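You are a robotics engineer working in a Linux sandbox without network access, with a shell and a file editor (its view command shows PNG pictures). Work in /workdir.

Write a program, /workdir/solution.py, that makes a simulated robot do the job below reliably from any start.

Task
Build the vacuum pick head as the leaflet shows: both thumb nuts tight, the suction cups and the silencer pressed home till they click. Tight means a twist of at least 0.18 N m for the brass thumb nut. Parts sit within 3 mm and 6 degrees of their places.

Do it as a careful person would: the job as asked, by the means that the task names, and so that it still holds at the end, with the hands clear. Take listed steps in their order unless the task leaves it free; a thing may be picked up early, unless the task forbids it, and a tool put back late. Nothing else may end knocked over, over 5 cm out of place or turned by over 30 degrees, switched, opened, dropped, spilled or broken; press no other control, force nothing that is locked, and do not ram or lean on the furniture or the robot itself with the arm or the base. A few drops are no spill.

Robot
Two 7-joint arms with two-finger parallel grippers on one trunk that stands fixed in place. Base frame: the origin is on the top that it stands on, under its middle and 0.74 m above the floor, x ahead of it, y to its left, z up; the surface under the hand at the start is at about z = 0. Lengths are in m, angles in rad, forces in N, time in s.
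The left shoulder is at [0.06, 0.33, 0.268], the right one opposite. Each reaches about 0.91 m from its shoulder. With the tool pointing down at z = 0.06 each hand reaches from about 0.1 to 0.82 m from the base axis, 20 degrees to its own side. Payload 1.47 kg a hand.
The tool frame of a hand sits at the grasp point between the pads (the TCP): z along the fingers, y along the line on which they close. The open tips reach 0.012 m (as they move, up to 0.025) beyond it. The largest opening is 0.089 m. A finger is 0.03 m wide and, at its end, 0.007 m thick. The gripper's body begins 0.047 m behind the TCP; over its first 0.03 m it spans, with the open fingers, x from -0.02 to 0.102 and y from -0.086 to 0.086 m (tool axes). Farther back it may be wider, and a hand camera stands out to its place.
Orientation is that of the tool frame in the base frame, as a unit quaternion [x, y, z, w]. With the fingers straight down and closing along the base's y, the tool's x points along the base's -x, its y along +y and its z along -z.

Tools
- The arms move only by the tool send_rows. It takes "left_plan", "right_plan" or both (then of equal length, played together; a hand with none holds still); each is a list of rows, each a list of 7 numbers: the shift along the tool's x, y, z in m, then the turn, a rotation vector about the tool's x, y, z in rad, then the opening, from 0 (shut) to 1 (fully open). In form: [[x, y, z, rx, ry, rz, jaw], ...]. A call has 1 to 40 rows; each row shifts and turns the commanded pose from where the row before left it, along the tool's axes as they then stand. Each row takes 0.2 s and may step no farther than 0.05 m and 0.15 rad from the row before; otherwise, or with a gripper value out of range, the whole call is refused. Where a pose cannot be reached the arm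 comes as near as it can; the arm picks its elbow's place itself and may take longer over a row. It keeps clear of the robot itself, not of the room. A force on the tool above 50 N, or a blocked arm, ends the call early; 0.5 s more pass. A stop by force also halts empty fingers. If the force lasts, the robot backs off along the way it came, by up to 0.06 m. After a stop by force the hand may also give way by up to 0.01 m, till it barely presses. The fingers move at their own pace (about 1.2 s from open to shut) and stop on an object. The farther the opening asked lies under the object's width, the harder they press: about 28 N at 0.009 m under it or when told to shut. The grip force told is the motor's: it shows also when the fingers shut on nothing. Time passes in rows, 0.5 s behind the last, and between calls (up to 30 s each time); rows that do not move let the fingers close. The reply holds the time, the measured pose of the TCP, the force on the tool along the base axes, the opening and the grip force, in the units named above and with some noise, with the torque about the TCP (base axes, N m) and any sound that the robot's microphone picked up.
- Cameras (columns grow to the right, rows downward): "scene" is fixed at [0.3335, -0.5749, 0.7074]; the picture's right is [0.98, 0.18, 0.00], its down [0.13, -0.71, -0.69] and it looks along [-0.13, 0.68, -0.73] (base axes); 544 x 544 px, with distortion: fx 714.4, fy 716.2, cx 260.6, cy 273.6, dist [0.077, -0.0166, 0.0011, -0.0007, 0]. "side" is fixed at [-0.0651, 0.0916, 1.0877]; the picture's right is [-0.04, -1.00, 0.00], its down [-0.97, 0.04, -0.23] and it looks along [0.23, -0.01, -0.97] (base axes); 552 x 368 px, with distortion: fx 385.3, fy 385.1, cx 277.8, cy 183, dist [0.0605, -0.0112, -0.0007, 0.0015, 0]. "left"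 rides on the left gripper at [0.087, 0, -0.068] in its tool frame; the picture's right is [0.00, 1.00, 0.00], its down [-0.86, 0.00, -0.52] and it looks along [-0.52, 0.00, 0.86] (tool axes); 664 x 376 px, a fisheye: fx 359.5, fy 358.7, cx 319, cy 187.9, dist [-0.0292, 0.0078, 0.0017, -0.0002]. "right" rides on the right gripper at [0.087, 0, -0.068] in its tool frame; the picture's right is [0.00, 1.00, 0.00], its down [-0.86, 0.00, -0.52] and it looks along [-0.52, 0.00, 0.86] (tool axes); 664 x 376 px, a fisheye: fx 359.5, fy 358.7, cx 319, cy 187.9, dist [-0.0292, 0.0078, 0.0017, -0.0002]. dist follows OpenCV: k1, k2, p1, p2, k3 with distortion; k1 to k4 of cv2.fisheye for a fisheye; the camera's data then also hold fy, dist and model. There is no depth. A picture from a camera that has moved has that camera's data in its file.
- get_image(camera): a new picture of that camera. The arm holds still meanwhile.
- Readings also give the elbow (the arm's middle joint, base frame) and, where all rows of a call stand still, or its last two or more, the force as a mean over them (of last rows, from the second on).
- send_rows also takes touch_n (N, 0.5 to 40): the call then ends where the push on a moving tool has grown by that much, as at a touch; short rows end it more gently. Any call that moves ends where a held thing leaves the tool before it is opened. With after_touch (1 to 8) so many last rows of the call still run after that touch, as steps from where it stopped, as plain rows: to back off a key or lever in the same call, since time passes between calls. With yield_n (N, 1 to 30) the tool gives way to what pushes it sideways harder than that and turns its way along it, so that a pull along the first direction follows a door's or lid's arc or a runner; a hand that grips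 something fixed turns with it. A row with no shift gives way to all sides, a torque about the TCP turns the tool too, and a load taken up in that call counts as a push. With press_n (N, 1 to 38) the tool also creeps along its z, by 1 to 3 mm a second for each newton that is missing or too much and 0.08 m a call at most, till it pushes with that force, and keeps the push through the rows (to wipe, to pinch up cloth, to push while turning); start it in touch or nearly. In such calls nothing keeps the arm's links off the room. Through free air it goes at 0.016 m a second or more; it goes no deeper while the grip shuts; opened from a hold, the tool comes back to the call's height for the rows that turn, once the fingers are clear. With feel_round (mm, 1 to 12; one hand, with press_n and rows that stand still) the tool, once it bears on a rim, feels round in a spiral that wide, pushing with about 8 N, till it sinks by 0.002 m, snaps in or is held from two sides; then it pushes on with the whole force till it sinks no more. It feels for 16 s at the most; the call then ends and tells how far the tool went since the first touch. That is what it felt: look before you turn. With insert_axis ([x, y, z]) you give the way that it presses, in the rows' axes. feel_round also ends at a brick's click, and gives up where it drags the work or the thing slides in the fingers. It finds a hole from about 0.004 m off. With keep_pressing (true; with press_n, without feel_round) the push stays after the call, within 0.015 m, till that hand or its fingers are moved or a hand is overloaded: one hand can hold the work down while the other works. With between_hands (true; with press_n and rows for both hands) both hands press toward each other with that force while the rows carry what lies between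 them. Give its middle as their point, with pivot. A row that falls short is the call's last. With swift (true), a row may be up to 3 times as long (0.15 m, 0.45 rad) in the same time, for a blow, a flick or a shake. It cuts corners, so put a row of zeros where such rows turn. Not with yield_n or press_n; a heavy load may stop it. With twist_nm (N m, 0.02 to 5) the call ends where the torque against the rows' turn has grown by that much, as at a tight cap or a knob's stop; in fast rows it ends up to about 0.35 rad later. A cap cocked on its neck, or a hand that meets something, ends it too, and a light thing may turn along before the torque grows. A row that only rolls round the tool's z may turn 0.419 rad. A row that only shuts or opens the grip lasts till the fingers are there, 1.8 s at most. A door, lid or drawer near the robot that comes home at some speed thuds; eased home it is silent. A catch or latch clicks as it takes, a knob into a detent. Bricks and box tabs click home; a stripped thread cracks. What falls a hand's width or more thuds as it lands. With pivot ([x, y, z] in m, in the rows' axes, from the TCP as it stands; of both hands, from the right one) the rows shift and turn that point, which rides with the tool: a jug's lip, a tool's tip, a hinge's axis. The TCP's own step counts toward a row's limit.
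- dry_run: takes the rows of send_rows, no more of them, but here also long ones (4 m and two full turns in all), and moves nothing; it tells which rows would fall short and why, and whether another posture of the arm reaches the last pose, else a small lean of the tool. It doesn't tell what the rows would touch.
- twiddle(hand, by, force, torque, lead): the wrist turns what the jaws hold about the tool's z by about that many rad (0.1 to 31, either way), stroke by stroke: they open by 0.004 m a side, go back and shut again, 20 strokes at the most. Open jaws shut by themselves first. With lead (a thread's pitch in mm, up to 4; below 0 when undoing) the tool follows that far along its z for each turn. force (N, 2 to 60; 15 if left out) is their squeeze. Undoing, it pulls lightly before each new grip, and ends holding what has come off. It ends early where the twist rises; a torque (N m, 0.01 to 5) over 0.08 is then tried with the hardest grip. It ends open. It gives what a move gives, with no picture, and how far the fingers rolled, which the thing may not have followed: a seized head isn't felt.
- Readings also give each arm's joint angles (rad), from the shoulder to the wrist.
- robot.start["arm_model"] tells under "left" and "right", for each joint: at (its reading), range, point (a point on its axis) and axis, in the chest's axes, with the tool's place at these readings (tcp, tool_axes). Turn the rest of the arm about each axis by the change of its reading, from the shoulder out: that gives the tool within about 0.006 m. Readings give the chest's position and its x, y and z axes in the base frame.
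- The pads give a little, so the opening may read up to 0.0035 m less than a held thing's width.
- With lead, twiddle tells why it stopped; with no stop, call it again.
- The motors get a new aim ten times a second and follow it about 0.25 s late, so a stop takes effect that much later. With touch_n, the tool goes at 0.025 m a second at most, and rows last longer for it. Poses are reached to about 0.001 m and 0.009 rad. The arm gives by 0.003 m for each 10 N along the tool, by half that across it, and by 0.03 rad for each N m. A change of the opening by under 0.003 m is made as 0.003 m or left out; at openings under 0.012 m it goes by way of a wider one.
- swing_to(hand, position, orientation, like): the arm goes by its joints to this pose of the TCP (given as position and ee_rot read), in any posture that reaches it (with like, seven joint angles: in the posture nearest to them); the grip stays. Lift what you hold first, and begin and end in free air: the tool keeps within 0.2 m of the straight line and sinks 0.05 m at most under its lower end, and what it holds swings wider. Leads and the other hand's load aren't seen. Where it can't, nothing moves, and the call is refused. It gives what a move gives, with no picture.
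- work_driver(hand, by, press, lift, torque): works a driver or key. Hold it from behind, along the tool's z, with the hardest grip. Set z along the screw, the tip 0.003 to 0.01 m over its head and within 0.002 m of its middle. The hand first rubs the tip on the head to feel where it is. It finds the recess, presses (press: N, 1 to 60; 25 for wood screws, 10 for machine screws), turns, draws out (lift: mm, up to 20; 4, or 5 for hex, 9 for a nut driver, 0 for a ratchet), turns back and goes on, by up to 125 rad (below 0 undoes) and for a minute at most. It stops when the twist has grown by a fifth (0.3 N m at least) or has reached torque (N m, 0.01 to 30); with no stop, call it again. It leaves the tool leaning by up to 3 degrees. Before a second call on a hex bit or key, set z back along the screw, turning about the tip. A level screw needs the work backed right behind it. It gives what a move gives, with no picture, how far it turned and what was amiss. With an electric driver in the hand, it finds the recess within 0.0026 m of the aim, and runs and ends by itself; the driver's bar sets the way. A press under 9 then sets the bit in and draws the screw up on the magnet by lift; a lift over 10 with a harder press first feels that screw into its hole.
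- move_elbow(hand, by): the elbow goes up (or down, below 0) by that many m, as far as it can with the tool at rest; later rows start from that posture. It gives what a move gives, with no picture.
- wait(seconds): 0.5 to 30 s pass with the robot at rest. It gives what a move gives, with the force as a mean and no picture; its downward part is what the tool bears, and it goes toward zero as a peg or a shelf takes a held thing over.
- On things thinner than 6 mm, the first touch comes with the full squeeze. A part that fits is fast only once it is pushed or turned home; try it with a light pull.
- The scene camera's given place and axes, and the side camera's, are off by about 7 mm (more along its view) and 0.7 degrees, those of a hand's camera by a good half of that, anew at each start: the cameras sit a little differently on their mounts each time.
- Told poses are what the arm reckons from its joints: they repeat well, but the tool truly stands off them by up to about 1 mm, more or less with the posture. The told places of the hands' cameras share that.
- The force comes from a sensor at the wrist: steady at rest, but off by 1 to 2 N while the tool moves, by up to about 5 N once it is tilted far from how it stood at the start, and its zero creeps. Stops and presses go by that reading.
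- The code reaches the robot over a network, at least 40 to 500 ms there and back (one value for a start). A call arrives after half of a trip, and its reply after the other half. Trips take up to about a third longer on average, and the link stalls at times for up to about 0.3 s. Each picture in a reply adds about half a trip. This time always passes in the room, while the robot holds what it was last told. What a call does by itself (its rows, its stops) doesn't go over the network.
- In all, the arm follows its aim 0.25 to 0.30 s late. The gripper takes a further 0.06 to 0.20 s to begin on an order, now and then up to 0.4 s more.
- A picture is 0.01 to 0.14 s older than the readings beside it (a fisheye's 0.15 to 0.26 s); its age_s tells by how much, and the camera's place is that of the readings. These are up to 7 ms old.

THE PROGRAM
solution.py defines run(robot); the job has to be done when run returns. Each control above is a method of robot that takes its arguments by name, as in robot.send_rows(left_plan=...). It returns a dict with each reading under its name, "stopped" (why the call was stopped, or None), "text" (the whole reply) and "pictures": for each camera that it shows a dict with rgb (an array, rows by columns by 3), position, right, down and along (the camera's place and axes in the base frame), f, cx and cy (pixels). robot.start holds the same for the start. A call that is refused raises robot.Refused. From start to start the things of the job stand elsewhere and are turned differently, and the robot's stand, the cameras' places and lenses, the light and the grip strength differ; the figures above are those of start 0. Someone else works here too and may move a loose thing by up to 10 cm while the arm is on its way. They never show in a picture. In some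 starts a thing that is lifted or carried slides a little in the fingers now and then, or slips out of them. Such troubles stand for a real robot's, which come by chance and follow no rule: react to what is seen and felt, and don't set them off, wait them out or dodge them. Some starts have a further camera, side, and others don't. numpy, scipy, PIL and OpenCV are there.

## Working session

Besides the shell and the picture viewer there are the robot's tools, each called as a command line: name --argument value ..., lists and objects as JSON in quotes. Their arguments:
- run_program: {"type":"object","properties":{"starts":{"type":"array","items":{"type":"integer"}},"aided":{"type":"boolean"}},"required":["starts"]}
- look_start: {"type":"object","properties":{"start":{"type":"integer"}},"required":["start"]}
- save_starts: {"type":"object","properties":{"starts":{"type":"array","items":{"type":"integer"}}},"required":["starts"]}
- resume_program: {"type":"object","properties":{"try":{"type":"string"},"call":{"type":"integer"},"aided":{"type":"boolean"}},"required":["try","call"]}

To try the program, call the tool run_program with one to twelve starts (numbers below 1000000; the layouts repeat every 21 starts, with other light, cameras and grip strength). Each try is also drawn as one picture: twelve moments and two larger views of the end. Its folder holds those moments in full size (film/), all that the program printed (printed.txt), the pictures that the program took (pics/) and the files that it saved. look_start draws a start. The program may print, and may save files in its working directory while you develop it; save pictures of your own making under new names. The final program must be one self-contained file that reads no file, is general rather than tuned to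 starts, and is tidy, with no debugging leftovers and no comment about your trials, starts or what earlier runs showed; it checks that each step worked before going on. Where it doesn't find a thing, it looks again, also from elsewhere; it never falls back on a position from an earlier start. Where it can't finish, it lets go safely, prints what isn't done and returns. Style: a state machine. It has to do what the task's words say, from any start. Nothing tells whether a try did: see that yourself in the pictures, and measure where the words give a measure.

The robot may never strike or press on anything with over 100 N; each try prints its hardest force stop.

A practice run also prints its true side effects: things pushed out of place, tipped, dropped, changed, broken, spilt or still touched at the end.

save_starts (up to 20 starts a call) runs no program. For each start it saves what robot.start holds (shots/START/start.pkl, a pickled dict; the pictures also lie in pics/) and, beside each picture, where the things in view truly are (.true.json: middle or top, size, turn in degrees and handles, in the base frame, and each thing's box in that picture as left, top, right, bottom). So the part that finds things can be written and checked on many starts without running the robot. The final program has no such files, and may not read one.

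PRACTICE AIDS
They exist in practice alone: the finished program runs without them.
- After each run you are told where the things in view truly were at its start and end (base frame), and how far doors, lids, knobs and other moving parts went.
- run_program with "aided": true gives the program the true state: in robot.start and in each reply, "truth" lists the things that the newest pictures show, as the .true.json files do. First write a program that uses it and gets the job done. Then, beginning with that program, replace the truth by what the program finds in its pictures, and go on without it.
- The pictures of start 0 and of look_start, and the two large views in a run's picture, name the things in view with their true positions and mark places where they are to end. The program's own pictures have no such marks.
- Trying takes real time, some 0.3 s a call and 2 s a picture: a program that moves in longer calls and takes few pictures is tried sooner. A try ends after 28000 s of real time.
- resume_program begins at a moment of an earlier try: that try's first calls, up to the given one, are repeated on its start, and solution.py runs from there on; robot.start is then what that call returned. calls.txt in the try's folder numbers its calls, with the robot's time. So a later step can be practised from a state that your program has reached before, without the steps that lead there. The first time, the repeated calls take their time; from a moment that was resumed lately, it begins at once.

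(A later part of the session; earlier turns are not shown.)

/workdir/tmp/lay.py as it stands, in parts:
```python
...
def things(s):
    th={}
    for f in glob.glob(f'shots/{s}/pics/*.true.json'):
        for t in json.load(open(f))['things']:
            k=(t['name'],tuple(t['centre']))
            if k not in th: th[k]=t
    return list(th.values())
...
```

View /workdir/start0/pics/000_scene.png

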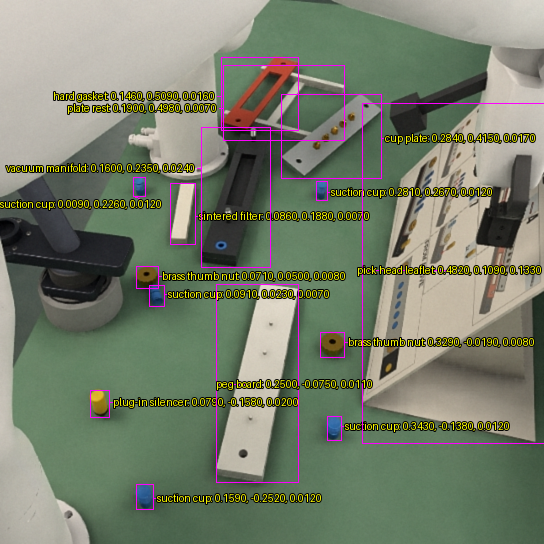

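```bash
cd /workdir; cat tmp/lay.py; cat tmp/mont.py; cat tmp/ba2.py; ls runs/007_start10 runs/007_start10/pics; cat runs/007_start10/calls.txt | cut -c1-120 | tail -50
```

```text
import json,pickle,numpy as np,glob,cv2
def things(s):
    th={}
    for f in glob.glob(f'shots/{s}/pics/*.true.json'):
        for t in json.load(open(f))['things']:
            k=(t['name'],tuple(t['centre']))
            if k not in th: th[k]=t
    return list(th.values())
if __name__=='__main__':
  col={'sintered filter':(200,230,240),'hard gasket':(0,0,255),'cup plate':(160,160,160),'brass thumb nut':(0,140,200),'suction cup':(255,100,0),'plug-in silencer':(0,255,255),'pick head leaflet':(255,200,255),'peg board':(255,255,255),'plate rest':(200,200,100),'vacuum manifold':(0,0,0)}
  tiles=[]
  for s in range(21):
    d=pickle.load(open(f'shots/{s}/start.pkl','rb'))
    S=370
    im=np.full((330,660,3),(70,110,70),np.uint8)
    P=lambda x,y:(int(330-y*S),int(250-x*S))
    for y in(0.33,-0.33): cv2.circle(im,P(0.06,y),int(0.063*S),(230,230,230),-1)
    cv2.circle(im,P(0,0),3,(0,0,0),-1)
    T=things(s)
    for t in sorted(T,key=lambda t:t['centre'][2]):
        c=np.array(t['centre'][:2]);a=np.radians(t['yaw']);u=np.array([np.cos(a),np.sin(a)]);v=np.array([-u[1],u[0]])
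        q=[P(*(c+u*i*t['size'][0]/2+v*j*t['size'][1]/2)) for i,j in((1,1),(1,-1),(-1,-1),(-1,1))]
        if t['name'] in('plate rest','pick head leaflet'): cv2.polylines(im,[np.array(q)],True,col[t['name']],1)
        else: cv2.fillPoly(im,[np.array(q)],col[t['name']])
        if t['tilt']>1: cv2.putText(im,str(t['tilt']),P(*c),0,0.4,(255,0,255),1)
        if t['name']=='vacuum manifold': cv2.circle(im,P(*(c+u*0.115)),4,(255,100,0),-1)
    for h in('left','right'): cv2.drawMarker(im,P(*d[h+'_position'][:2]),(0,255,0))
    cv2.putText(im,f"{s} n={len(T)} {'side' if 'side' in d['pictures'] else ''}",(5,15),0,0.5,(255,255,255),1)
    cv2.rectangle(im,(0,0),(659,329),(0,0,0),1)
    tiles.append(im)
  cv2.imwrite('tmp/map.png',np.vstack([np.hstack(tiles[i*3:i*3+3]) for i in range(7)]))
import sys,cv2,numpy as np
def mont(fs,out,cols=2,scale=1.0):
    ims=[cv2.imread(f) if isinstance(f,str) else f for f in fs]
    for f,i in zip(fs,ims):
        if isinstance(f,str): cv2.putText(i,f.split('/')[-1][:-4],(3,14),0,0.5,(0,255,255),1)
    h=max(i.shape[0] for i in ims);w=max(i.shape[1] for i in ims)
    rows=-(-len(ims)//cols)
    M=np.zeros((rows*h,cols*w,3),np.uint8)
    for k,i in enumerate(ims): M[k//cols*h:k//cols*h+i.shape[0],k%cols*w:k%cols*w+i.shape[1]]=i
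    if scale!=1: M=cv2.resize(M,None,fx=scale,fy=scale,interpolation=cv2.INTER_CUBIC if scale>1 else cv2.INTER_AREA)
    cv2.imwrite(out,M)
if __name__=='__main__': mont(sys.argv[3:],'/workdir/tmp/m.png',int(sys.argv[1]),float(sys.argv[2]))
exec(open('dev/a_head.py').read());exec(open('tmp/vcore.py').read())
import pickle,sys
sys.path.insert(0,'tmp');from mont import mont
L=pickle.load(open('runs/006_start10/log.pkl','rb'));x0=pickle.load(open('tmp/ba0.pkl','rb'))
mounts={h:MOUNT for h in HANDS};Vs=[V(l,mounts,int(sys.argv[1])) for l in L]
def tip(w): return .012+np.sqrt(.055**2-(w/2-.009)**2)-.04204
D=dict(fa=.0145,ft=.0063,fdz=-.0005,fb=.014,fe=.001,fy=0.,
 mx=.24,my=-.235,myaw=np.pi/2,mz=.024,mL=.1375,mW=.024,px=.1225,py=0,pR=.0068,pr=.0038,kx=-.0245,kL=.063,kW=.013,
 s1=-.1215,s2=.0725,sz0=.036,sr=.004,
 gx=.2255,gy=-.584,gyaw=rad(91.4),gz=.0175,gL=.113,gW=.024,gh=.097,gr=.0045,gwL=.064,gwW=.012,
 lx=.39,ly=-.5613,lyaw=rad(-77.9),lz=.008,lL=.113,lW=.024,lh=.097,lr=.0045,lpitch=.025,lbx=0,
 n1x=.289,n1y=-.0468,n2x=.2836,n2y=.0623,nz=.016,nr=.004,nR=.0135)
for n,h in enumerate(HANDS):
    for k in range(6): D[f'{h[0]}c{k}']=x0[6*n+k]
def seg(a,b,n,o):
    a,b=np.array(a),np.array(b);return np.c_[np.linspace(a,b,n),np.tile(np.r_[unit(b-a),o],(n,1))]
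def put(F,E): return np.c_[carry(F,E[:,:3]),E[:,3:6]@F[:3,:3].T,E[:,6:]@F[:3,:3].T]
def model(d):
    M=flat(d['mx'],d['my'],d['myaw']);G=flat(d['gx'],d['gy'],d['gyaw']);P=flat(d['lx'],d['ly'],d['lyaw'])
    return [('mout',put(M,rect(0,0,d['mz'],d['mL'],d['mW'])),'dark',1),
     ('pR',put(M,ring(d['px'],d['py'],d['mz'],d['pR'])),'blue',0),('pr',put(M,ring(d['px'],d['py'],d['mz'],d['pr'],hole=True)),'blue',0),
     ('pocket',put(M,rect(d['kx'],0,d['mz'],d['kL'],d['kW'],True)),'light',-1),
     ('gout',put(G,rect(0,0,d['gz'],d['gL'],d['gW'])),'red',1),('gwin',put(G,rect(0,0,d['gz'],d['gwL'],d['gwW'],True)),'red',1),
     ('gh',put(G,np.vstack([ring(s*d['gh'],0,d['gz'],d['gr'],hole=True) for s in(1,-1)])),'light',0),
     ('lout',put(P,rect(0,0,d['lz'],d['lL'],d['lW'])),'light',0),('lh',put(P,np.vstack([ring(s*d['lh'],0,d['lz'],d['lr'],hole=True) for s in(1,-1)])),'light',0),
     ('nh',np.vstack([ring(d[f'n{k}x'],d[f'n{k}y'],d['nz'],d['nr'],hole=True) for k in(1,2)]),'light',0),
     ('nR',np.vstack([ring(d[f'n{k}x'],d[f'n{k}y'],d['nz'],d['nR']) for k in(1,2)]),'light',0)]
def fingers(d,v):
    z=tip(v.w)+d['fdz'];y=v.w/2
    E=[seg((d['fa'],y+.0025,z),(d['fa'],y+.005,z),3,(0,0,1)),seg((d['fa'],y+d['ft'],z-.002),(d['fa'],y+d['ft'],z-.014),5,(0,1,0))]
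    if v.w>.045: E+=[seg((-.011,y+d['fy'],z-d['fe']),(.009,y+d['fy'],z-d['fe']),5,(0,-1,0)),seg((-d['fb'],y+d['fy'],z-.005),(-d['fb'],y+d['fy'],z-.025),5,(0,-1,0))]
    E=np.vstack(E);return put(v.tool,np.vstack([E,E*np.tile([1,-1,1],3)]))
def setm(d):
    for h in HANDS: c=[d[f'{h[0]}c{k}'] for k in range(6)];mounts[h]=MOUNT@pose(c[:3],c[3:])
FIX={'s1','s2','sz0','sr','lpitch','lbx','fy'}
keys=[k for k in D if k not in FIX];P0=np.array([D[k] for k in keys])
for reach in(4,2.5,1.5,1.5):
    setm(D);Mo=model(D);ms=[]
    for i,v in enumerate(Vs):
        cam=v.frame[:3,3]
        for j,(nm,E,ch,far) in enumerate(Mo+[('fing',fingers(D,v),'dark',0)]):
            u,n,ok=match(v,E[:,:3],E[:,3:6],E[:,6:],ch,reach)
            if nm!='fing':
                ray=unit(cam-E[:,:3]);ok&=(np.linalg.norm(cam-E[:,:3],axis=1)<.3)&(ray[:,2]>.45)&~((u[:,1]>240)&(abs(abs(u[:,0]-319)-190)<80))
                if far: ok&=far*dot(ray,E[:,6:])<(0 if far>0 else -.15)
            if ok.sum()>3: ms.append((i,j,nm,ok,u[ok],n[ok]))
    def res(x,split=False):
        d=dict(D,**dict(zip(keys,x)));setm(d);Mo=model(d);o=[]
        for i,j,nm,ok,u,n in ms:
            E=fingers(d,Vs[i]) if nm=='fing' else Mo[j][1]
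            o.append(dot(Vs[i].project(E[ok,:3])-u,n)*(.5 if nm=='fing' else 1))
        return o if split else np.r_[np.concatenate(o),(x-P0)/.003]
    r=least_squares(res,[D[k] for k in keys],loss='cauchy',f_scale=.7,x_scale=1e-3,max_nfev=7)
    D.update(zip(keys,r.x))
o=res(r.x,True)
print({nm:(int(sum(len(a) for a,m in zip(o,ms) if m[2]==nm)),float(np.median(abs(np.concatenate([a for a,m in zip(o,ms) if m[2]==nm]))).round(2))) for nm in {m[2] for m in ms}})
print({k:float(round(D[k]*1000,2)) for k in keys});pickle.dump(D,open(f'tmp/D{sys.argv[1]}.pkl','wb'))
runs/007_start10:
calls.txt
film
film.png
log.pkl
pics
printed.txt
solution.py

runs/007_start10/pics:
000_left.json
000_left.png
000_right.json
000_right.png
000_scene.json
000_scene.png
000_side.json
000_side.png
020_right.json
020_right.png
030_right.json
030_right.png
042_right.json
042_right.png
056_right.json
056_right.png
060_right.json
060_right.png
074_right.json
074_right.png
091_right.json
091_right.png
095_right.json
095_right.png
107_right.json
107_right.png
128_right.json
128_right.png
131_right.json
131_right.png
134_right.json
134_right.png
137_right.json
137_right.png
140_right.json
140_right.png
142_right.json
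142_right.png
64 109.2 s send_rows
65 110.3 s send_rows
66 111.4 s send_rows
67 113.2 s send_rows
68 114.3 s send_rows
69 115.4 s send_rows
70 116.5 s send_rows
71 120.1 s send_rows
72 120.5 s get_image
73 122.1 s send_rows
74 123.5 s send_rows
75 123.8 s get_image
76 129.7 s send_rows
77 131.2 s send_rows
78 132.2 s send_rows
79 133.3 s send_rows
80 134.6 s send_rows
81 135.7 s send_rows
82 136.8 s send_rows
83 138.5 s send_rows
84 140.0 s send_rows
85 140.3 s get_image
86 142.6 s send_rows
87 143.7 s send_rows
88 144.8 s send_rows
89 145.9 s send_rows
90 148.1 s send_rows
91 149.2 s send_rows
92 150.3 s send_rows
93 151.4 s send_rows
94 153.5 s send_rows
95 154.6 s send_rows
96 155.7 s send_rows
97 156.8 s send_rows
98 159.0 s send_rows
99 160.0 s send_rows
100 161.1 s send_rows
101 162.2 s send_rows
102 164.9 s send_rows
103 165.2 s get_image
104 207.7 s twiddle
105 208.1 s get_image
106 258.9 s twiddle
107 259.2 s get_image
108 310.6 s twiddle
109 311.0 s get_image
110 347.3 s twiddle
111 347.7 s get_image
112 349.1 s send_rows
113 349.5 s get_image
```

View /workdir/tmp/map.png

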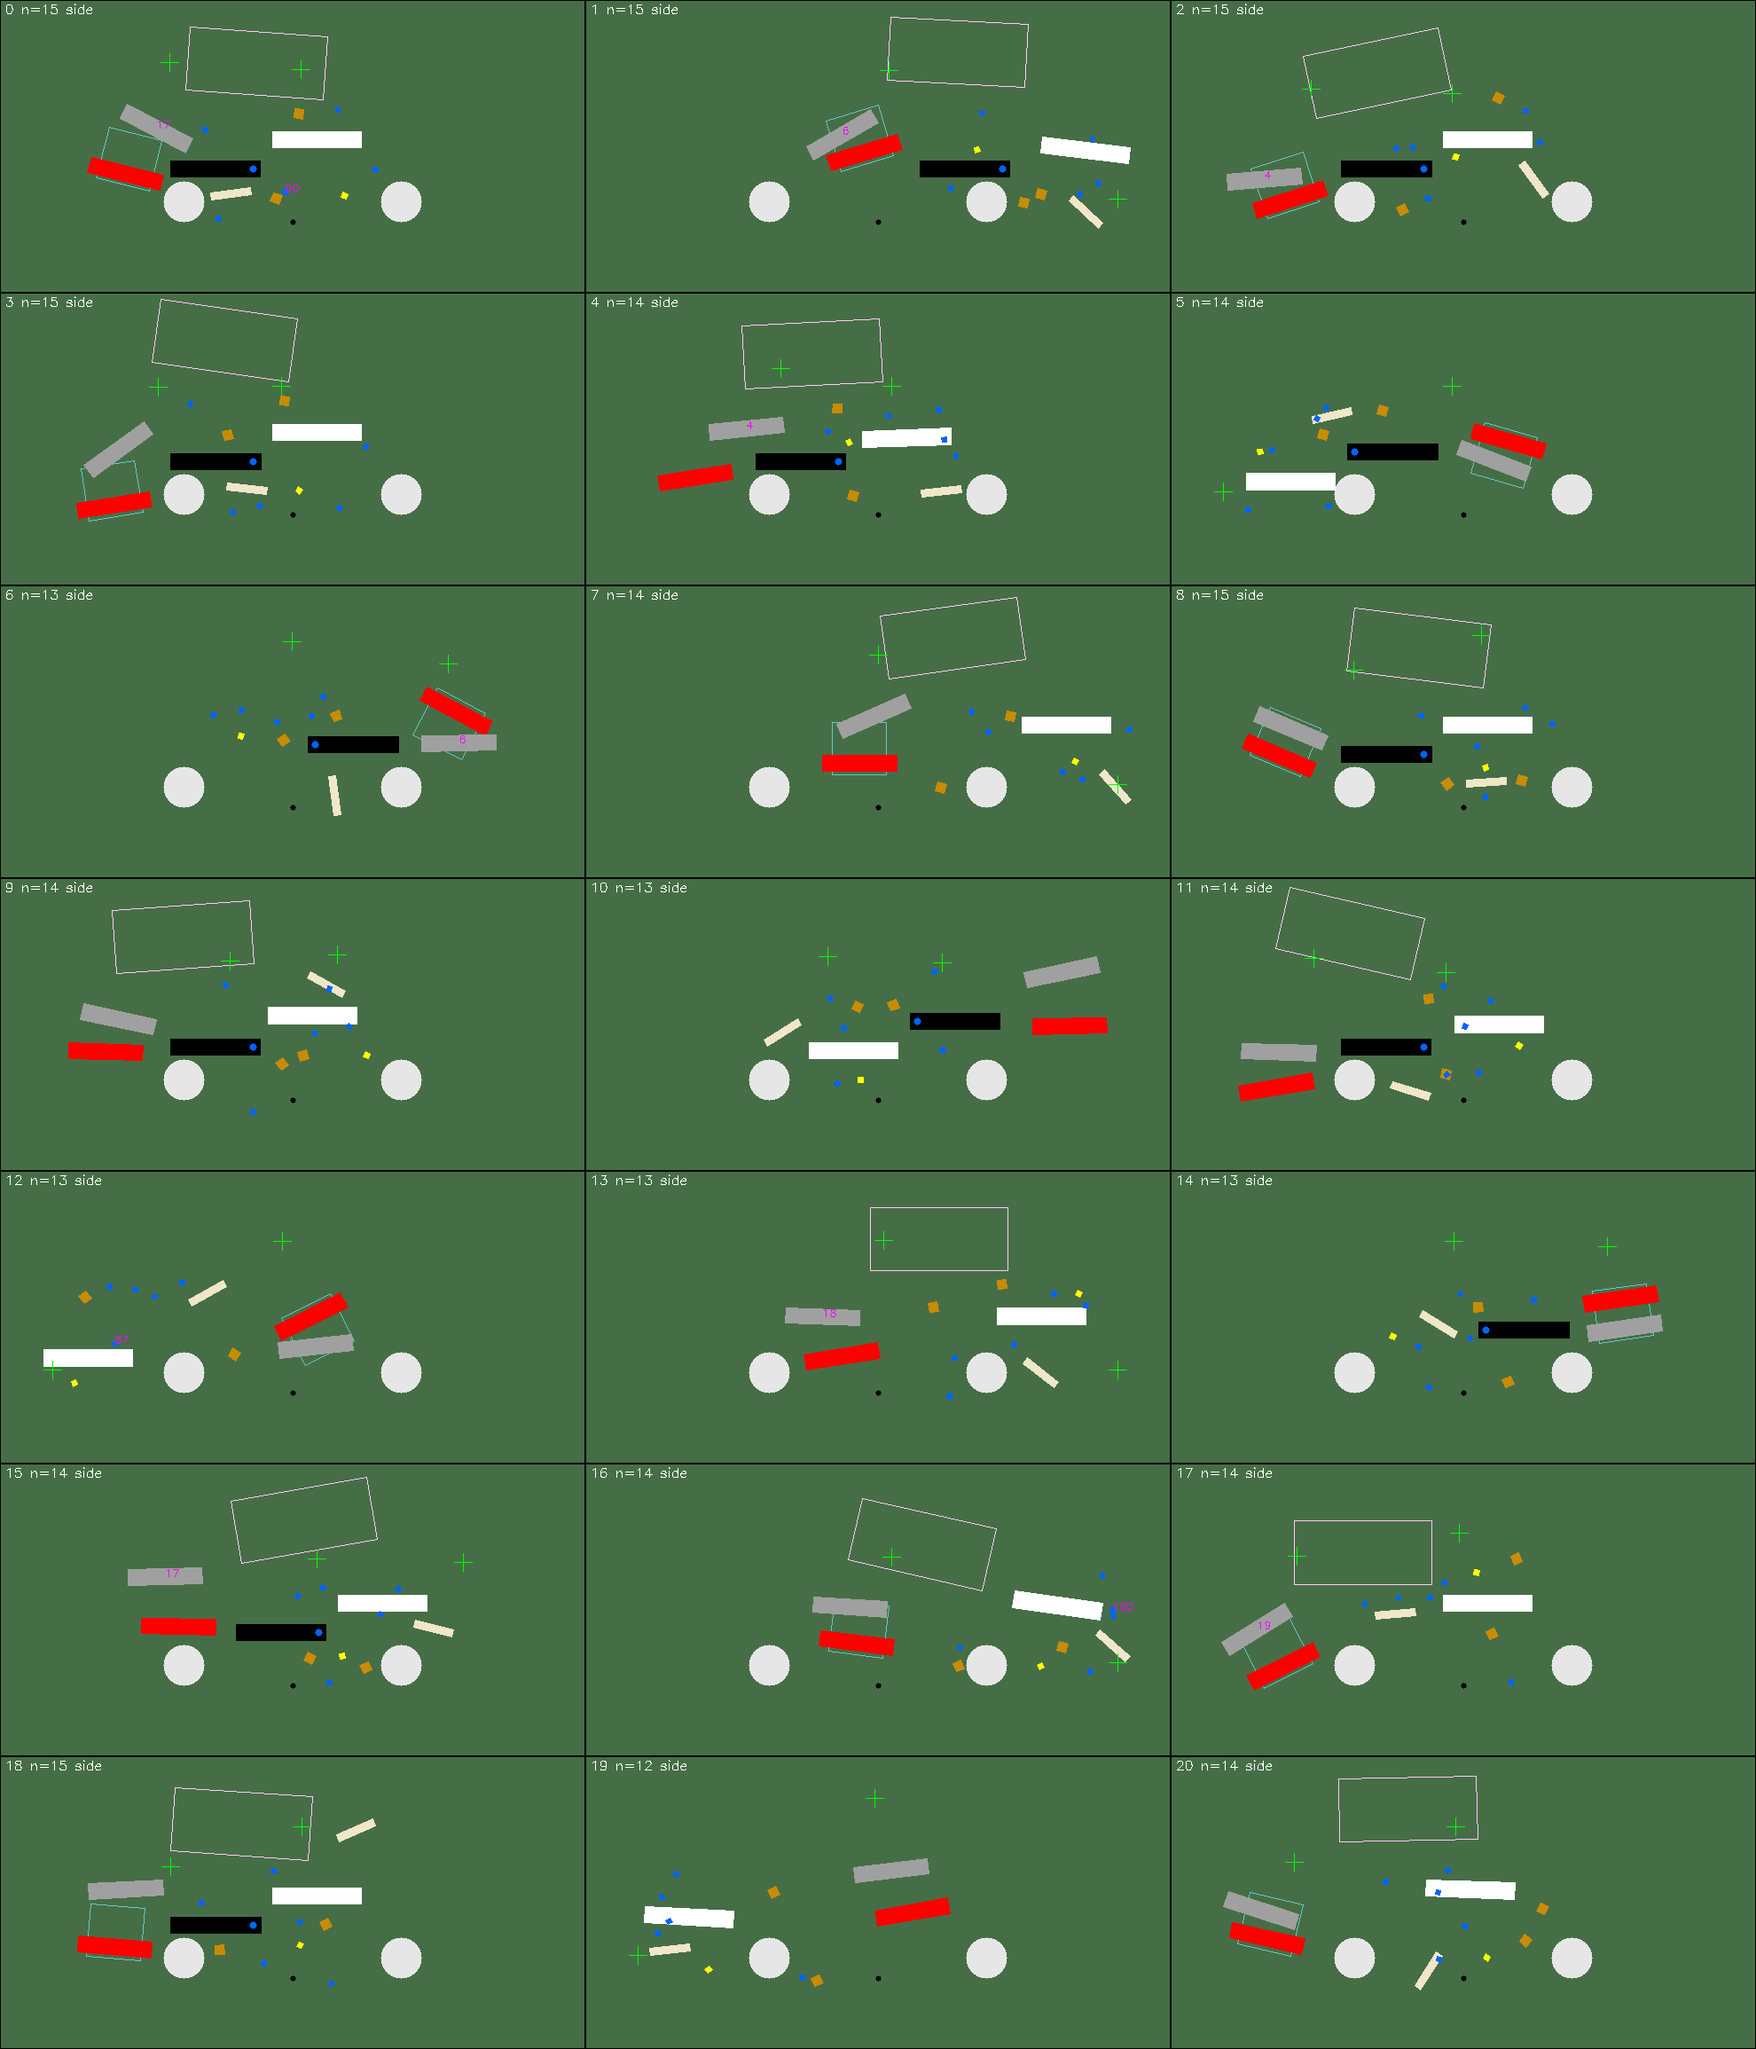

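```bash
cd /workdir; python tmp/mont.py 3 1 runs/007_start10/pics/0[2-9]*_right.png runs/007_start10/pics/1[0-4][27]_right.png; python - <<'E'
import sys; sys.path.insert(0,'tmp')
from lay import *
for t in things(0): print(t)
E
```

```text
{'name': 'sintered filter', 'centre': [0.086, 0.188, 0.007], 'size': [0.122, 0.022, 0.013], 'yaw': 98.0, 'tilt': 0, 'foot_top_z': [0.0, 0.013], 'box': [221, 210, 265, 225]}
{'name': 'hard gasket', 'centre': [0.146, 0.509, 0.016], 'size': [0.226, 0.048, 0.004], 'yaw': -104.0, 'tilt': 0, 'foot_top_z': [0.014, 0.018]}
{'name': 'cup plate', 'centre': [0.284, 0.415, 0.017], 'size': [0.226, 0.048, 0.02], 'yaw': 62.0, 'tilt': 17, 'foot_top_z': [0.0, 0.033], 'box': [125, 130, 202, 165]}
{'name': 'brass thumb nut', 'centre': [0.329, -0.019, 0.008], 'size': [0.028, 0.028, 0.016], 'yaw': -9.0, 'tilt': 0, 'foot_top_z': [0.0, 0.016], 'box': [307, 129, 317, 139]}
{'name': 'brass thumb nut', 'centre': [0.071, 0.05, 0.008], 'size': [0.028, 0.028, 0.016], 'yaw': 70.0, 'tilt': 0, 'foot_top_z': [0.0, 0.016], 'box': [287, 216, 297, 227]}
{'name': 'suction cup', 'centre': [0.009, 0.226, 0.012], 'size': [0.015, 0.015, 0.025], 'yaw': 172.0, 'tilt': 0, 'foot_top_z': [0.0, 0.025], 'box': [226, 242, 232, 248]}
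{'name': 'suction cup', 'centre': [0.343, -0.138, 0.012], 'size': [0.015, 0.015, 0.025], 'yaw': 131.0, 'tilt': 0, 'foot_top_z': [0.0, 0.025], 'box': [349, 124, 355, 132]}
{'name': 'suction cup', 'centre': [0.281, 0.267, 0.012], 'size': [0.015, 0.015, 0.025], 'yaw': 166.0, 'tilt': 0, 'foot_top_z': [0.0, 0.025], 'box': [212, 148, 218, 155]}
{'name': 'suction cup', 'centre': [0.159, -0.252, 0.012], 'size': [0.015, 0.015, 0.025], 'yaw': 103.0, 'tilt': 0, 'foot_top_z': [0.0, 0.025], 'box': [393, 184, 400, 191]}
{'name': 'suction cup', 'centre': [0.091, 0.023, 0.007], 'size': [0.015, 0.015, 0.025], 'yaw': 29.0, 'tilt': 90, 'foot_top_z': [-0.002, 0.017], 'box': [296, 210, 306, 218]}
{'name': 'plug-in silencer', 'centre': [0.079, -0.158, 0.02], 'size': [0.016, 0.016, 0.039], 'yaw': -20.0, 'tilt': 0, 'foot_top_z': [0.0, 0.039], 'box': [362, 213, 371, 219]}
{'name': 'pick head leaflet', 'centre': [0.482, 0.109, 0.133], 'size': [0.42, 0.193, 0.265], 'yaw': -94.0, 'tilt': 0, 'foot_top_z': [0.0, 0.265], 'box': [180, 14, 352, 120]}
{'name': 'peg board', 'centre': [0.25, -0.075, 0.011], 'size': [0.27, 0.05, 0.021], 'yaw': -90.0, 'tilt': 0, 'foot_top_z': [0.0, 0.021], 'box': [286, 149, 380, 169]}
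{'name': 'plate rest', 'centre': [0.19, 0.498, 0.007], 'size': [0.166, 0.16, 0.014], 'yaw': -104.0, 'tilt': 0, 'foot_top_z': [0.0, 0.014]}
{'name': 'vacuum manifold', 'centre': [0.16, 0.235, 0.024], 'size': [0.275, 0.048, 0.048], 'yaw': -90.0, 'tilt': 0, 'foot_top_z': [0.0, 0.048], 'box': [201, 181, 275, 202]}
```

View /workdir/tmp/m.png

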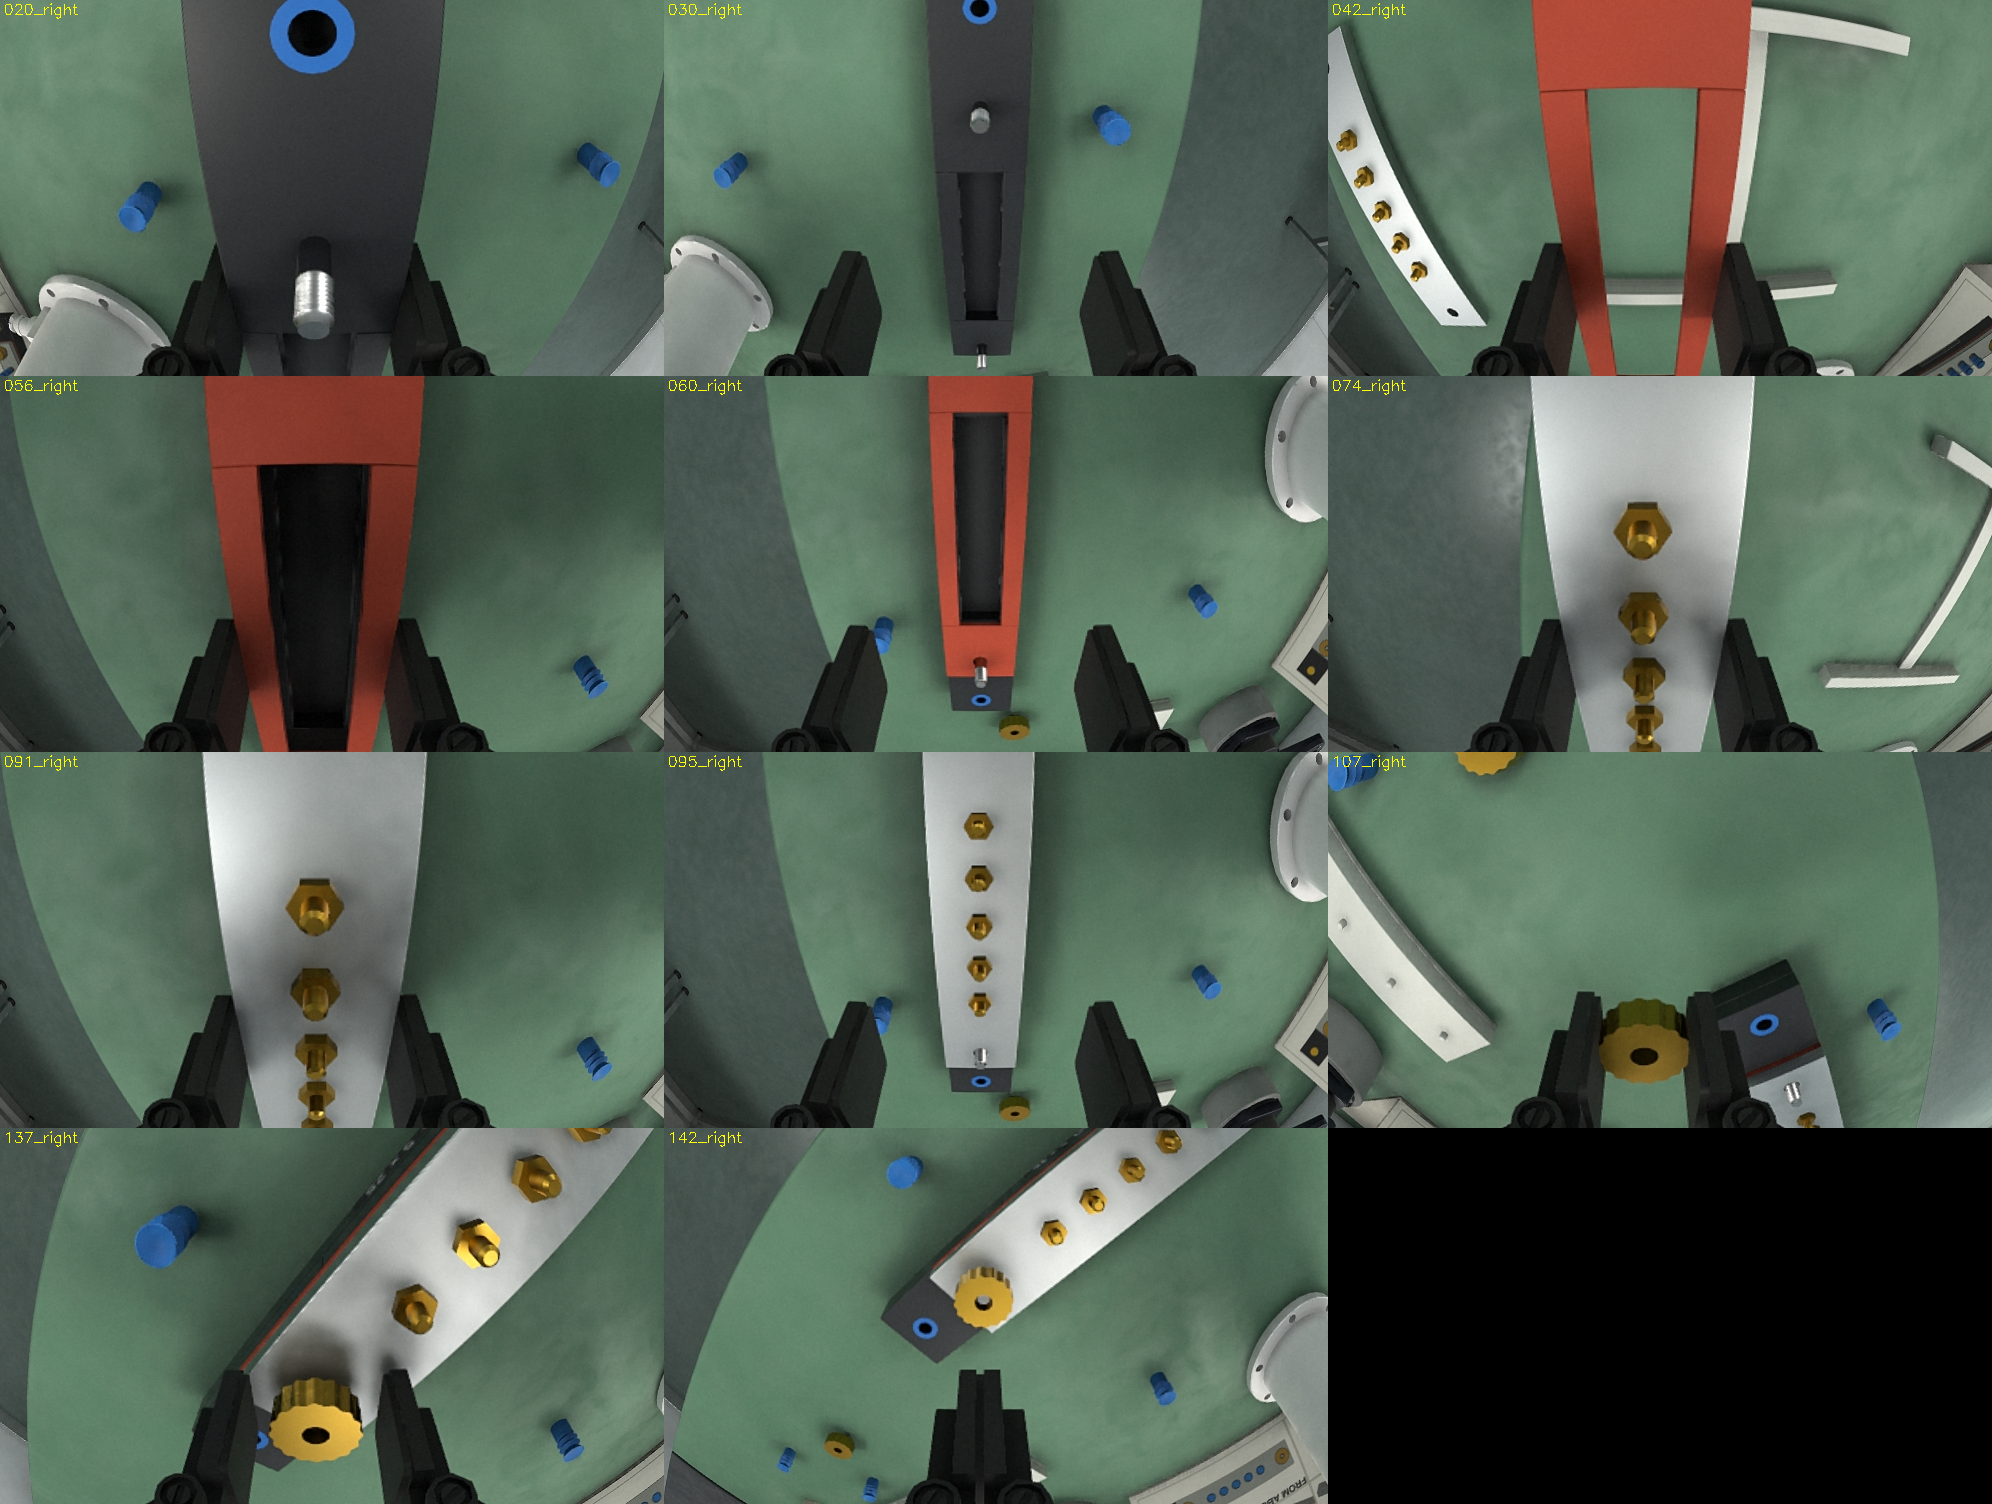

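```bash
cd /workdir; ls -l --time-style=full-iso runs/007_start10/pics/*.png runs/007_start10/* | awk '{print $7,$9}' | head -50; ls -l --time-style=full-iso runs/005*/ runs/006*/ | awk '{print $7,$9}'; grep -a settle runs/007_start10/printed.txt | head -30; nproc
```

```text
00:00:00.000000000 runs/007_start10/calls.txt
00:00:00.000000000 runs/007_start10/film.png
00:53:58.027538843 runs/007_start10/log.pkl
00:00:00.000000000 runs/007_start10/pics/000_left.png
00:00:00.000000000 runs/007_start10/pics/000_right.png
00:00:00.000000000 runs/007_start10/pics/000_scene.png
00:00:00.000000000 runs/007_start10/pics/000_side.png
00:00:00.000000000 runs/007_start10/pics/020_right.png
00:00:00.000000000 runs/007_start10/pics/030_right.png
00:00:00.000000000 runs/007_start10/pics/042_right.png
00:00:00.000000000 runs/007_start10/pics/056_right.png
00:00:00.000000000 runs/007_start10/pics/060_right.png
00:00:00.000000000 runs/007_start10/pics/074_right.png
00:00:00.000000000 runs/007_start10/pics/091_right.png
00:00:00.000000000 runs/007_start10/pics/095_right.png
00:00:00.000000000 runs/007_start10/pics/107_right.png
00:00:00.000000000 runs/007_start10/pics/128_right.png
00:00:00.000000000 runs/007_start10/pics/131_right.png
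00:00:00.000000000 runs/007_start10/pics/134_right.png
00:00:00.000000000 runs/007_start10/pics/137_right.png
00:00:00.000000000 runs/007_start10/pics/140_right.png
00:00:00.000000000 runs/007_start10/pics/142_right.png
00:53:52.759538621 runs/007_start10/printed.txt
00:40:54.403551875 runs/007_start10/solution.py
 
 
 
00:00:00.000000000 00_0s.png
00:00:00.000000000 01_22s.png
00:00:00.000000000 02_33s.png
00:00:00.000000000 03_51s.png
00:00:00.000000000 04_68s.png
00:00:00.000000000 05_87s.png
00:00:00.000000000 06_98s.png
00:00:00.000000000 07_115s.png
00:00:00.000000000 08_137s.png
00:00:00.000000000 09_162s.png
00:00:00.000000000 10_259s.png
00:00:00.000000000 11_350s.png
 
 
 
00:00:00.000000000 000_left.json
00:00:00.000000000 000_left.png
00:00:00.000000000 000_right.json
00:00:00.000000000 000_right.png
00:00:00.000000000 000_scene.json
00:00:00.000000000 000_scene.png
00:00:00.000000000 000_side.json
00:00:00.000000000 000_side.png
 
 
00:00:00.000000000 calls.txt
00:09:17.027425763 film
00:00:00.000000000 film.png
00:09:04.983425255 log.pkl
00:09:03.371091689 pics
00:09:03.379425188 printed.txt
00:07:21.356782662 solution.py
 
 
 
00:00:00.000000000 calls.txt
00:09:15.599425703 film
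00:00:00.000000000 film.png
00:09:02.555425153 log.pkl
00:09:00.674174270 pics
00:09:00.687425074 printed.txt
00:07:21.461960268 solution.py
 
 
 
00:00:00.000000000 calls.txt
00:17:02.219445384 film
00:00:00.000000000 film.png
00:16:42.687444560 log.pkl
00:16:42.643634566 pics
00:15:33.602925354 printed.txt
00:10:30.255752283 solution.py
 settle 2 [0.3 0.5 0.3] [ 0.  -0.   5.7]
 settle 2 [-0.6 -0.2 -0.2] [1.4 1.4 5.7]
 settle 2 [-0.5 -0.2 -0.8] [ 0. -0. -0.]
 settle 2 [-0.2 -0.3 -0.5] [2.7 8.5 4.5]
 settle 2 [ 0.1 -0.6 -0.3] [-0.1  5.7 -4. ]
 settle 2 [ 0.4  0.4 -0.3] [0.  2.8 0. ]
 settle 2 [ 0.1  0.4 -0.7] [-5.7 -2.8  0. ]
 settle 2 [-1.1  0.8  0.1] [ 7.2 -0.7  5.9]
 settle 2 [ 0.  -0.6 -0. ] [ 4.7 -3.8 -4. ]
 settle 2 [-0.2  0.1 -0. ] [2.8 5.7 7.1]
 settle 2 [-0.2  0.1 -0.2] [-1.4 -1.4  0. ]
 settle 2 [-0.1 -0.3 -0.1] [-1.4 -1.4  0. ]
 settle 2 [ 0.4 -0.1  0.7] [-4.9 -7.5 -0. ]
 settle 2 [-0.5 -0.1  0.2] [ 3.7 -2.5 -0. ]
 settle 2 [0.3 0.1 0.1] [-4.4  0.9 -2.8]
 settle 2 [-0.5 -0.1 -0.6] [5.8 1.6 6. ]
 settle 2 [ 0.  -0.8 -0.7] [5.8 1.6 6. ]
 settle 2 [ 0.2 -0.5  0.2] [-4.2 -7.4 -4.7]
2
```

```bash
cd /workdir; for r in 005_start0 005_start5 006_start10 007_start10; do echo $r $(tail -1 runs/$r/calls.txt) pics $(grep -c get_image runs/$r/calls.txt); done; cat runs/007_start10/printed.txt | cut -c1-330 | grep -av settle | tail -22
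```

```text
005_start0 30 57.0 s send_rows pics 8
005_start5 30 54.5 s send_rows pics 8
006_start10 119 215.2 s get_image pics 37
007_start10 113 349.5 s get_image pics 15
send_rows r stopped in row 14 (right hand): the force on the tool changed by as much as was asked; the commanded pose now lies on the row's line, as far along as the tool got ['clock: 120.1', "stopped in row 14 (right hand): the force on the tool changed by as much as was asked; the commanded pose now lies on the row's line, as 
plate off 0.0008 depth 0.0197
send_rows r None ['clock: 122.1'] [0.3207, -0.2575, 0.0523] [0.1, 0.5, 0.1] [-0.07, 0.01, 0.0] 0.0664 0.1
[{'name': 'cup plate', 'centre': [0.32, -0.257, 0.038], 'size': [0.226, 0.048, 0.02], 'yaw': -90.0, 'tilt': 0, 'foot_top_z': [0.028, 0.048]}] [{'name': 'vacuum manifold', 'centre': [0.32, -0.234, 0.024], 'size': [0.275, 0.048, 0.048], 'yaw': 90.0, 'tilt': 0, 'foot_top_z': [0.0, 0.048]}]
send_rows r None ['clock: 138.5'] [0.2886, -0.0469, 0.0266] [0.5, 0.1, 0.0] [-0.02, 0.05, -0.01] 0.0281 27.8
send_rows r None ['clock: 140.0'] [0.2881, -0.0474, 0.0866] [0.3, -0.1, -0.9] [0.03, 0.05, 0.0] 0.0281 28.2
send_rows r stopped in row 7 (right hand): the force on the tool changed by as much as was asked; the commanded pose now lies on the row's line, as far along as the tool got ['clock: 148.1', "stopped in row 7 (right hand): the force on the tool changed by as much as was asked; the commanded pose now lies on the row's line, as fa
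nut off 0.003 depth -0.0001
send_rows r stopped in row 6 (right hand): the force on the tool changed by as much as was asked; the commanded pose now lies on the row's line, as far along as the tool got ['clock: 153.5', "stopped in row 6 (right hand): the force on the tool changed by as much as was asked; the commanded pose now lies on the row's line, as fa
nut off 0.002 depth 0.0
send_rows r stopped in row 7 (right hand): the force on the tool changed by as much as was asked; the commanded pose now lies on the row's line, as far along as the tool got ['clock: 159.0', "stopped in row 7 (right hand): the force on the tool changed by as much as was asked; the commanded pose now lies on the row's line, as fa
nut off 0.001 depth 0.001
send_rows r stopped in row 9 (right hand): the force on the tool changed by as much as was asked; the commanded pose now lies on the row's line, as far along as the tool got ['clock: 164.9', "stopped in row 9 (right hand): the force on the tool changed by as much as was asked; the commanded pose now lies on the row's line, as fa
nut off 0 depth 0.0046
twiddle r None ['clock: 207.7', 'fingers rolled: 12.008', 'strokes: 5'] [0.3198, -0.161, 0.0692] [0.3, 0.1, -0.1] [-0.02, 0.05, -0.01] 0.0416 0.0
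[{'name': 'brass thumb nut', 'centre': [0.319, -0.162, 0.05], 'size': [0.028, 0.028, 0.016], 'yaw': 111.0, 'tilt': 0, 'foot_top_z': [0.042, 0.058]}, {'name': 'brass thumb nut', 'centre': [0.284, 0.062, 0.008], 'size': [0.028, 0.028, 0.016], 'yaw': -112.0, 'tilt': 0, 'foot_top_z': [0.0, 0.016]}] [([0.32, -0.234, 0.024], 90.0)]
twiddle r None ['clock: 258.9', 'fingers rolled: 12.008', 'strokes: 5'] [0.3199, -0.1608, 0.0661] [0.4, -0.2, -0.2] [0.03, 0.08, -0.01] 0.0416 0.1
[{'name': 'brass thumb nut', 'centre': [0.319, -0.162, 0.047], 'size': [0.028, 0.028, 0.016], 'yaw': 142.0, 'tilt': 0, 'foot_top_z': [0.039, 0.055]}, {'name': 'brass thumb nut', 'centre': [0.284, 0.062, 0.008], 'size': [0.028, 0.028, 0.016], 'yaw': -112.0, 'tilt': 0, 'foot_top_z': [0.0, 0.016]}] [([0.32, -0.234, 0.024], 90.0)]
twiddle r None ['clock: 310.6', 'fingers rolled: 12.008', 'strokes: 5'] [0.3201, -0.162, 0.0632] [0.5, 0.1, 0.0] [-0.02, 0.1, 0.0] 0.0416 0.1
[{'name': 'brass thumb nut', 'centre': [0.319, -0.162, 0.045], 'size': [0.028, 0.028, 0.016], 'yaw': 173.0, 'tilt': 0, 'foot_top_z': [0.037, 0.053]}, {'name': 'brass thumb nut', 'centre': [0.284, 0.062, 0.008], 'size': [0.028, 0.028, 0.016], 'yaw': -112.0, 'tilt': 0, 'foot_top_z': [0.0, 0.016]}] [([0.32, -0.234, 0.024], 90.0)]
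twiddle r it turns too hard, or the strokes slip, at about 0.46 N m ['clock: 347.3', 'fingers rolled: 4.276', 'strokes: 5', 'stopped: it turns too hard, or the strokes slip, at about 0.46 N m'] [0.32, -0.1611, 0.0622] [0.5, 0.5, -0.2] [-0.08, 0.09, 0.0] 0.0413 0.1
[{'name': 'brass thumb nut', 'centre': [0.32, -0.162, 0.044], 'size': [0.028, 0.028, 0.016], 'yaw': -105.0, 'tilt': 0, 'foot_top_z': [0.036, 0.052]}, {'name': 'brass thumb nut', 'centre': [0.284, 0.062, 0.008], 'size': [0.028, 0.028, 0.016], 'yaw': -112.0, 'tilt': 0, 'foot_top_z': [0.0, 0.016]}] [([0.32, -0.234, 0.024], 90.0)]
```

```bash
cd /workdir; python - <<'E'
import pickle,sys
L=pickle.load(open('runs/007_start10/log.pkl','rb'))
l=L[3];print({k:v for k,v in l['read'].items() if 'right' in k});print({k:v for k,v in l['pic'].items() if k!='rgb'})
sys.path.insert(0,'tmp')
from lay import *
for s in(10,14):
  for t in things(s): print(s,t['name'],t['centre'],t['yaw'])
E
```

```text
{'right_position': [0.3213, -0.2584, 0.0572], 'right_ee_rot': [-0.707, 0.707, 0.003, -0.002], 'right_force': [0.0, -0.1, -0.1], 'right_wrist_torque': [0.02, -0.01, 0.01], 'right_opening': 0.048, 'right_grip_force': 26.9, 'right_joint angles': [0.234, -0.318, 0.038, 2.937, 0.031, 0.527, 1.813], 'right_elbow': [0.019, -0.3378, 0.563], "right joints allow a turn about the tool's z of": [1.745, -5.76]}
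{'position': array([ 0.3219, -0.3453,  0.1255]), 'right': array([-1.    ,  0.0015,  0.0073]), 'down': array([0.005 , 0.8548, 0.519 ]), 'along': array([-0.0055,  0.519 , -0.8548]), 'f': 359.5, 'cx': 319.0, 'cy': 187.9, 'fy': 358.7, 'dist': array([-0.0292,  0.0078,  0.0017, -0.0002]), 'model': 'fisheye', 'age_s': 0.231}
10 sintered filter [0.205, 0.29, 0.007] 122.0
10 hard gasket [0.225, -0.584, 0.016] 91.0
10 cup plate [0.389, -0.561, 0.01] -78.0
10 brass thumb nut [0.289, -0.047, 0.008] 111.0
10 brass thumb nut [0.284, 0.062, 0.008] -112.0
10 suction cup [0.151, -0.197, 0.012] 169.0
10 suction cup [0.219, 0.103, 0.012] 7.0
10 suction cup [0.391, -0.172, 0.012] -4.0
10 suction cup [0.05, 0.124, 0.012] 39.0
10 suction cup [0.309, 0.145, 0.012] -96.0
10 plug-in silencer [0.061, 0.052, 0.02] -180.0
10 vacuum manifold [0.24, -0.235, 0.024] 90.0
10 peg board [0.15, 0.075, 0.011] 90.0
14 sintered filter [0.208, 0.075, 0.007] -121.0
14 hard gasket [0.285, -0.48, 0.016] 98.0
14 cup plate [0.196, -0.492, 0.024] 98.0
14 brass thumb nut [0.032, -0.136, 0.008] 113.0
14 brass thumb nut [0.26, -0.045, 0.008] 4.0
14 suction cup [0.165, -0.021, 0.012] 132.0
14 suction cup [0.282, -0.215, 0.012] -89.0
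14 suction cup [0.016, 0.104, 0.012] 21.0
14 suction cup [0.14, 0.137, 0.012] -147.0
14 suction cup [0.3, 0.008, 0.012] 55.0
14 plug-in silencer [0.171, 0.214, 0.02] -117.0
14 plate rest [0.241, -0.486, 0.007] 98.0
14 vacuum manifold [0.19, -0.185, 0.024] 90.0
```

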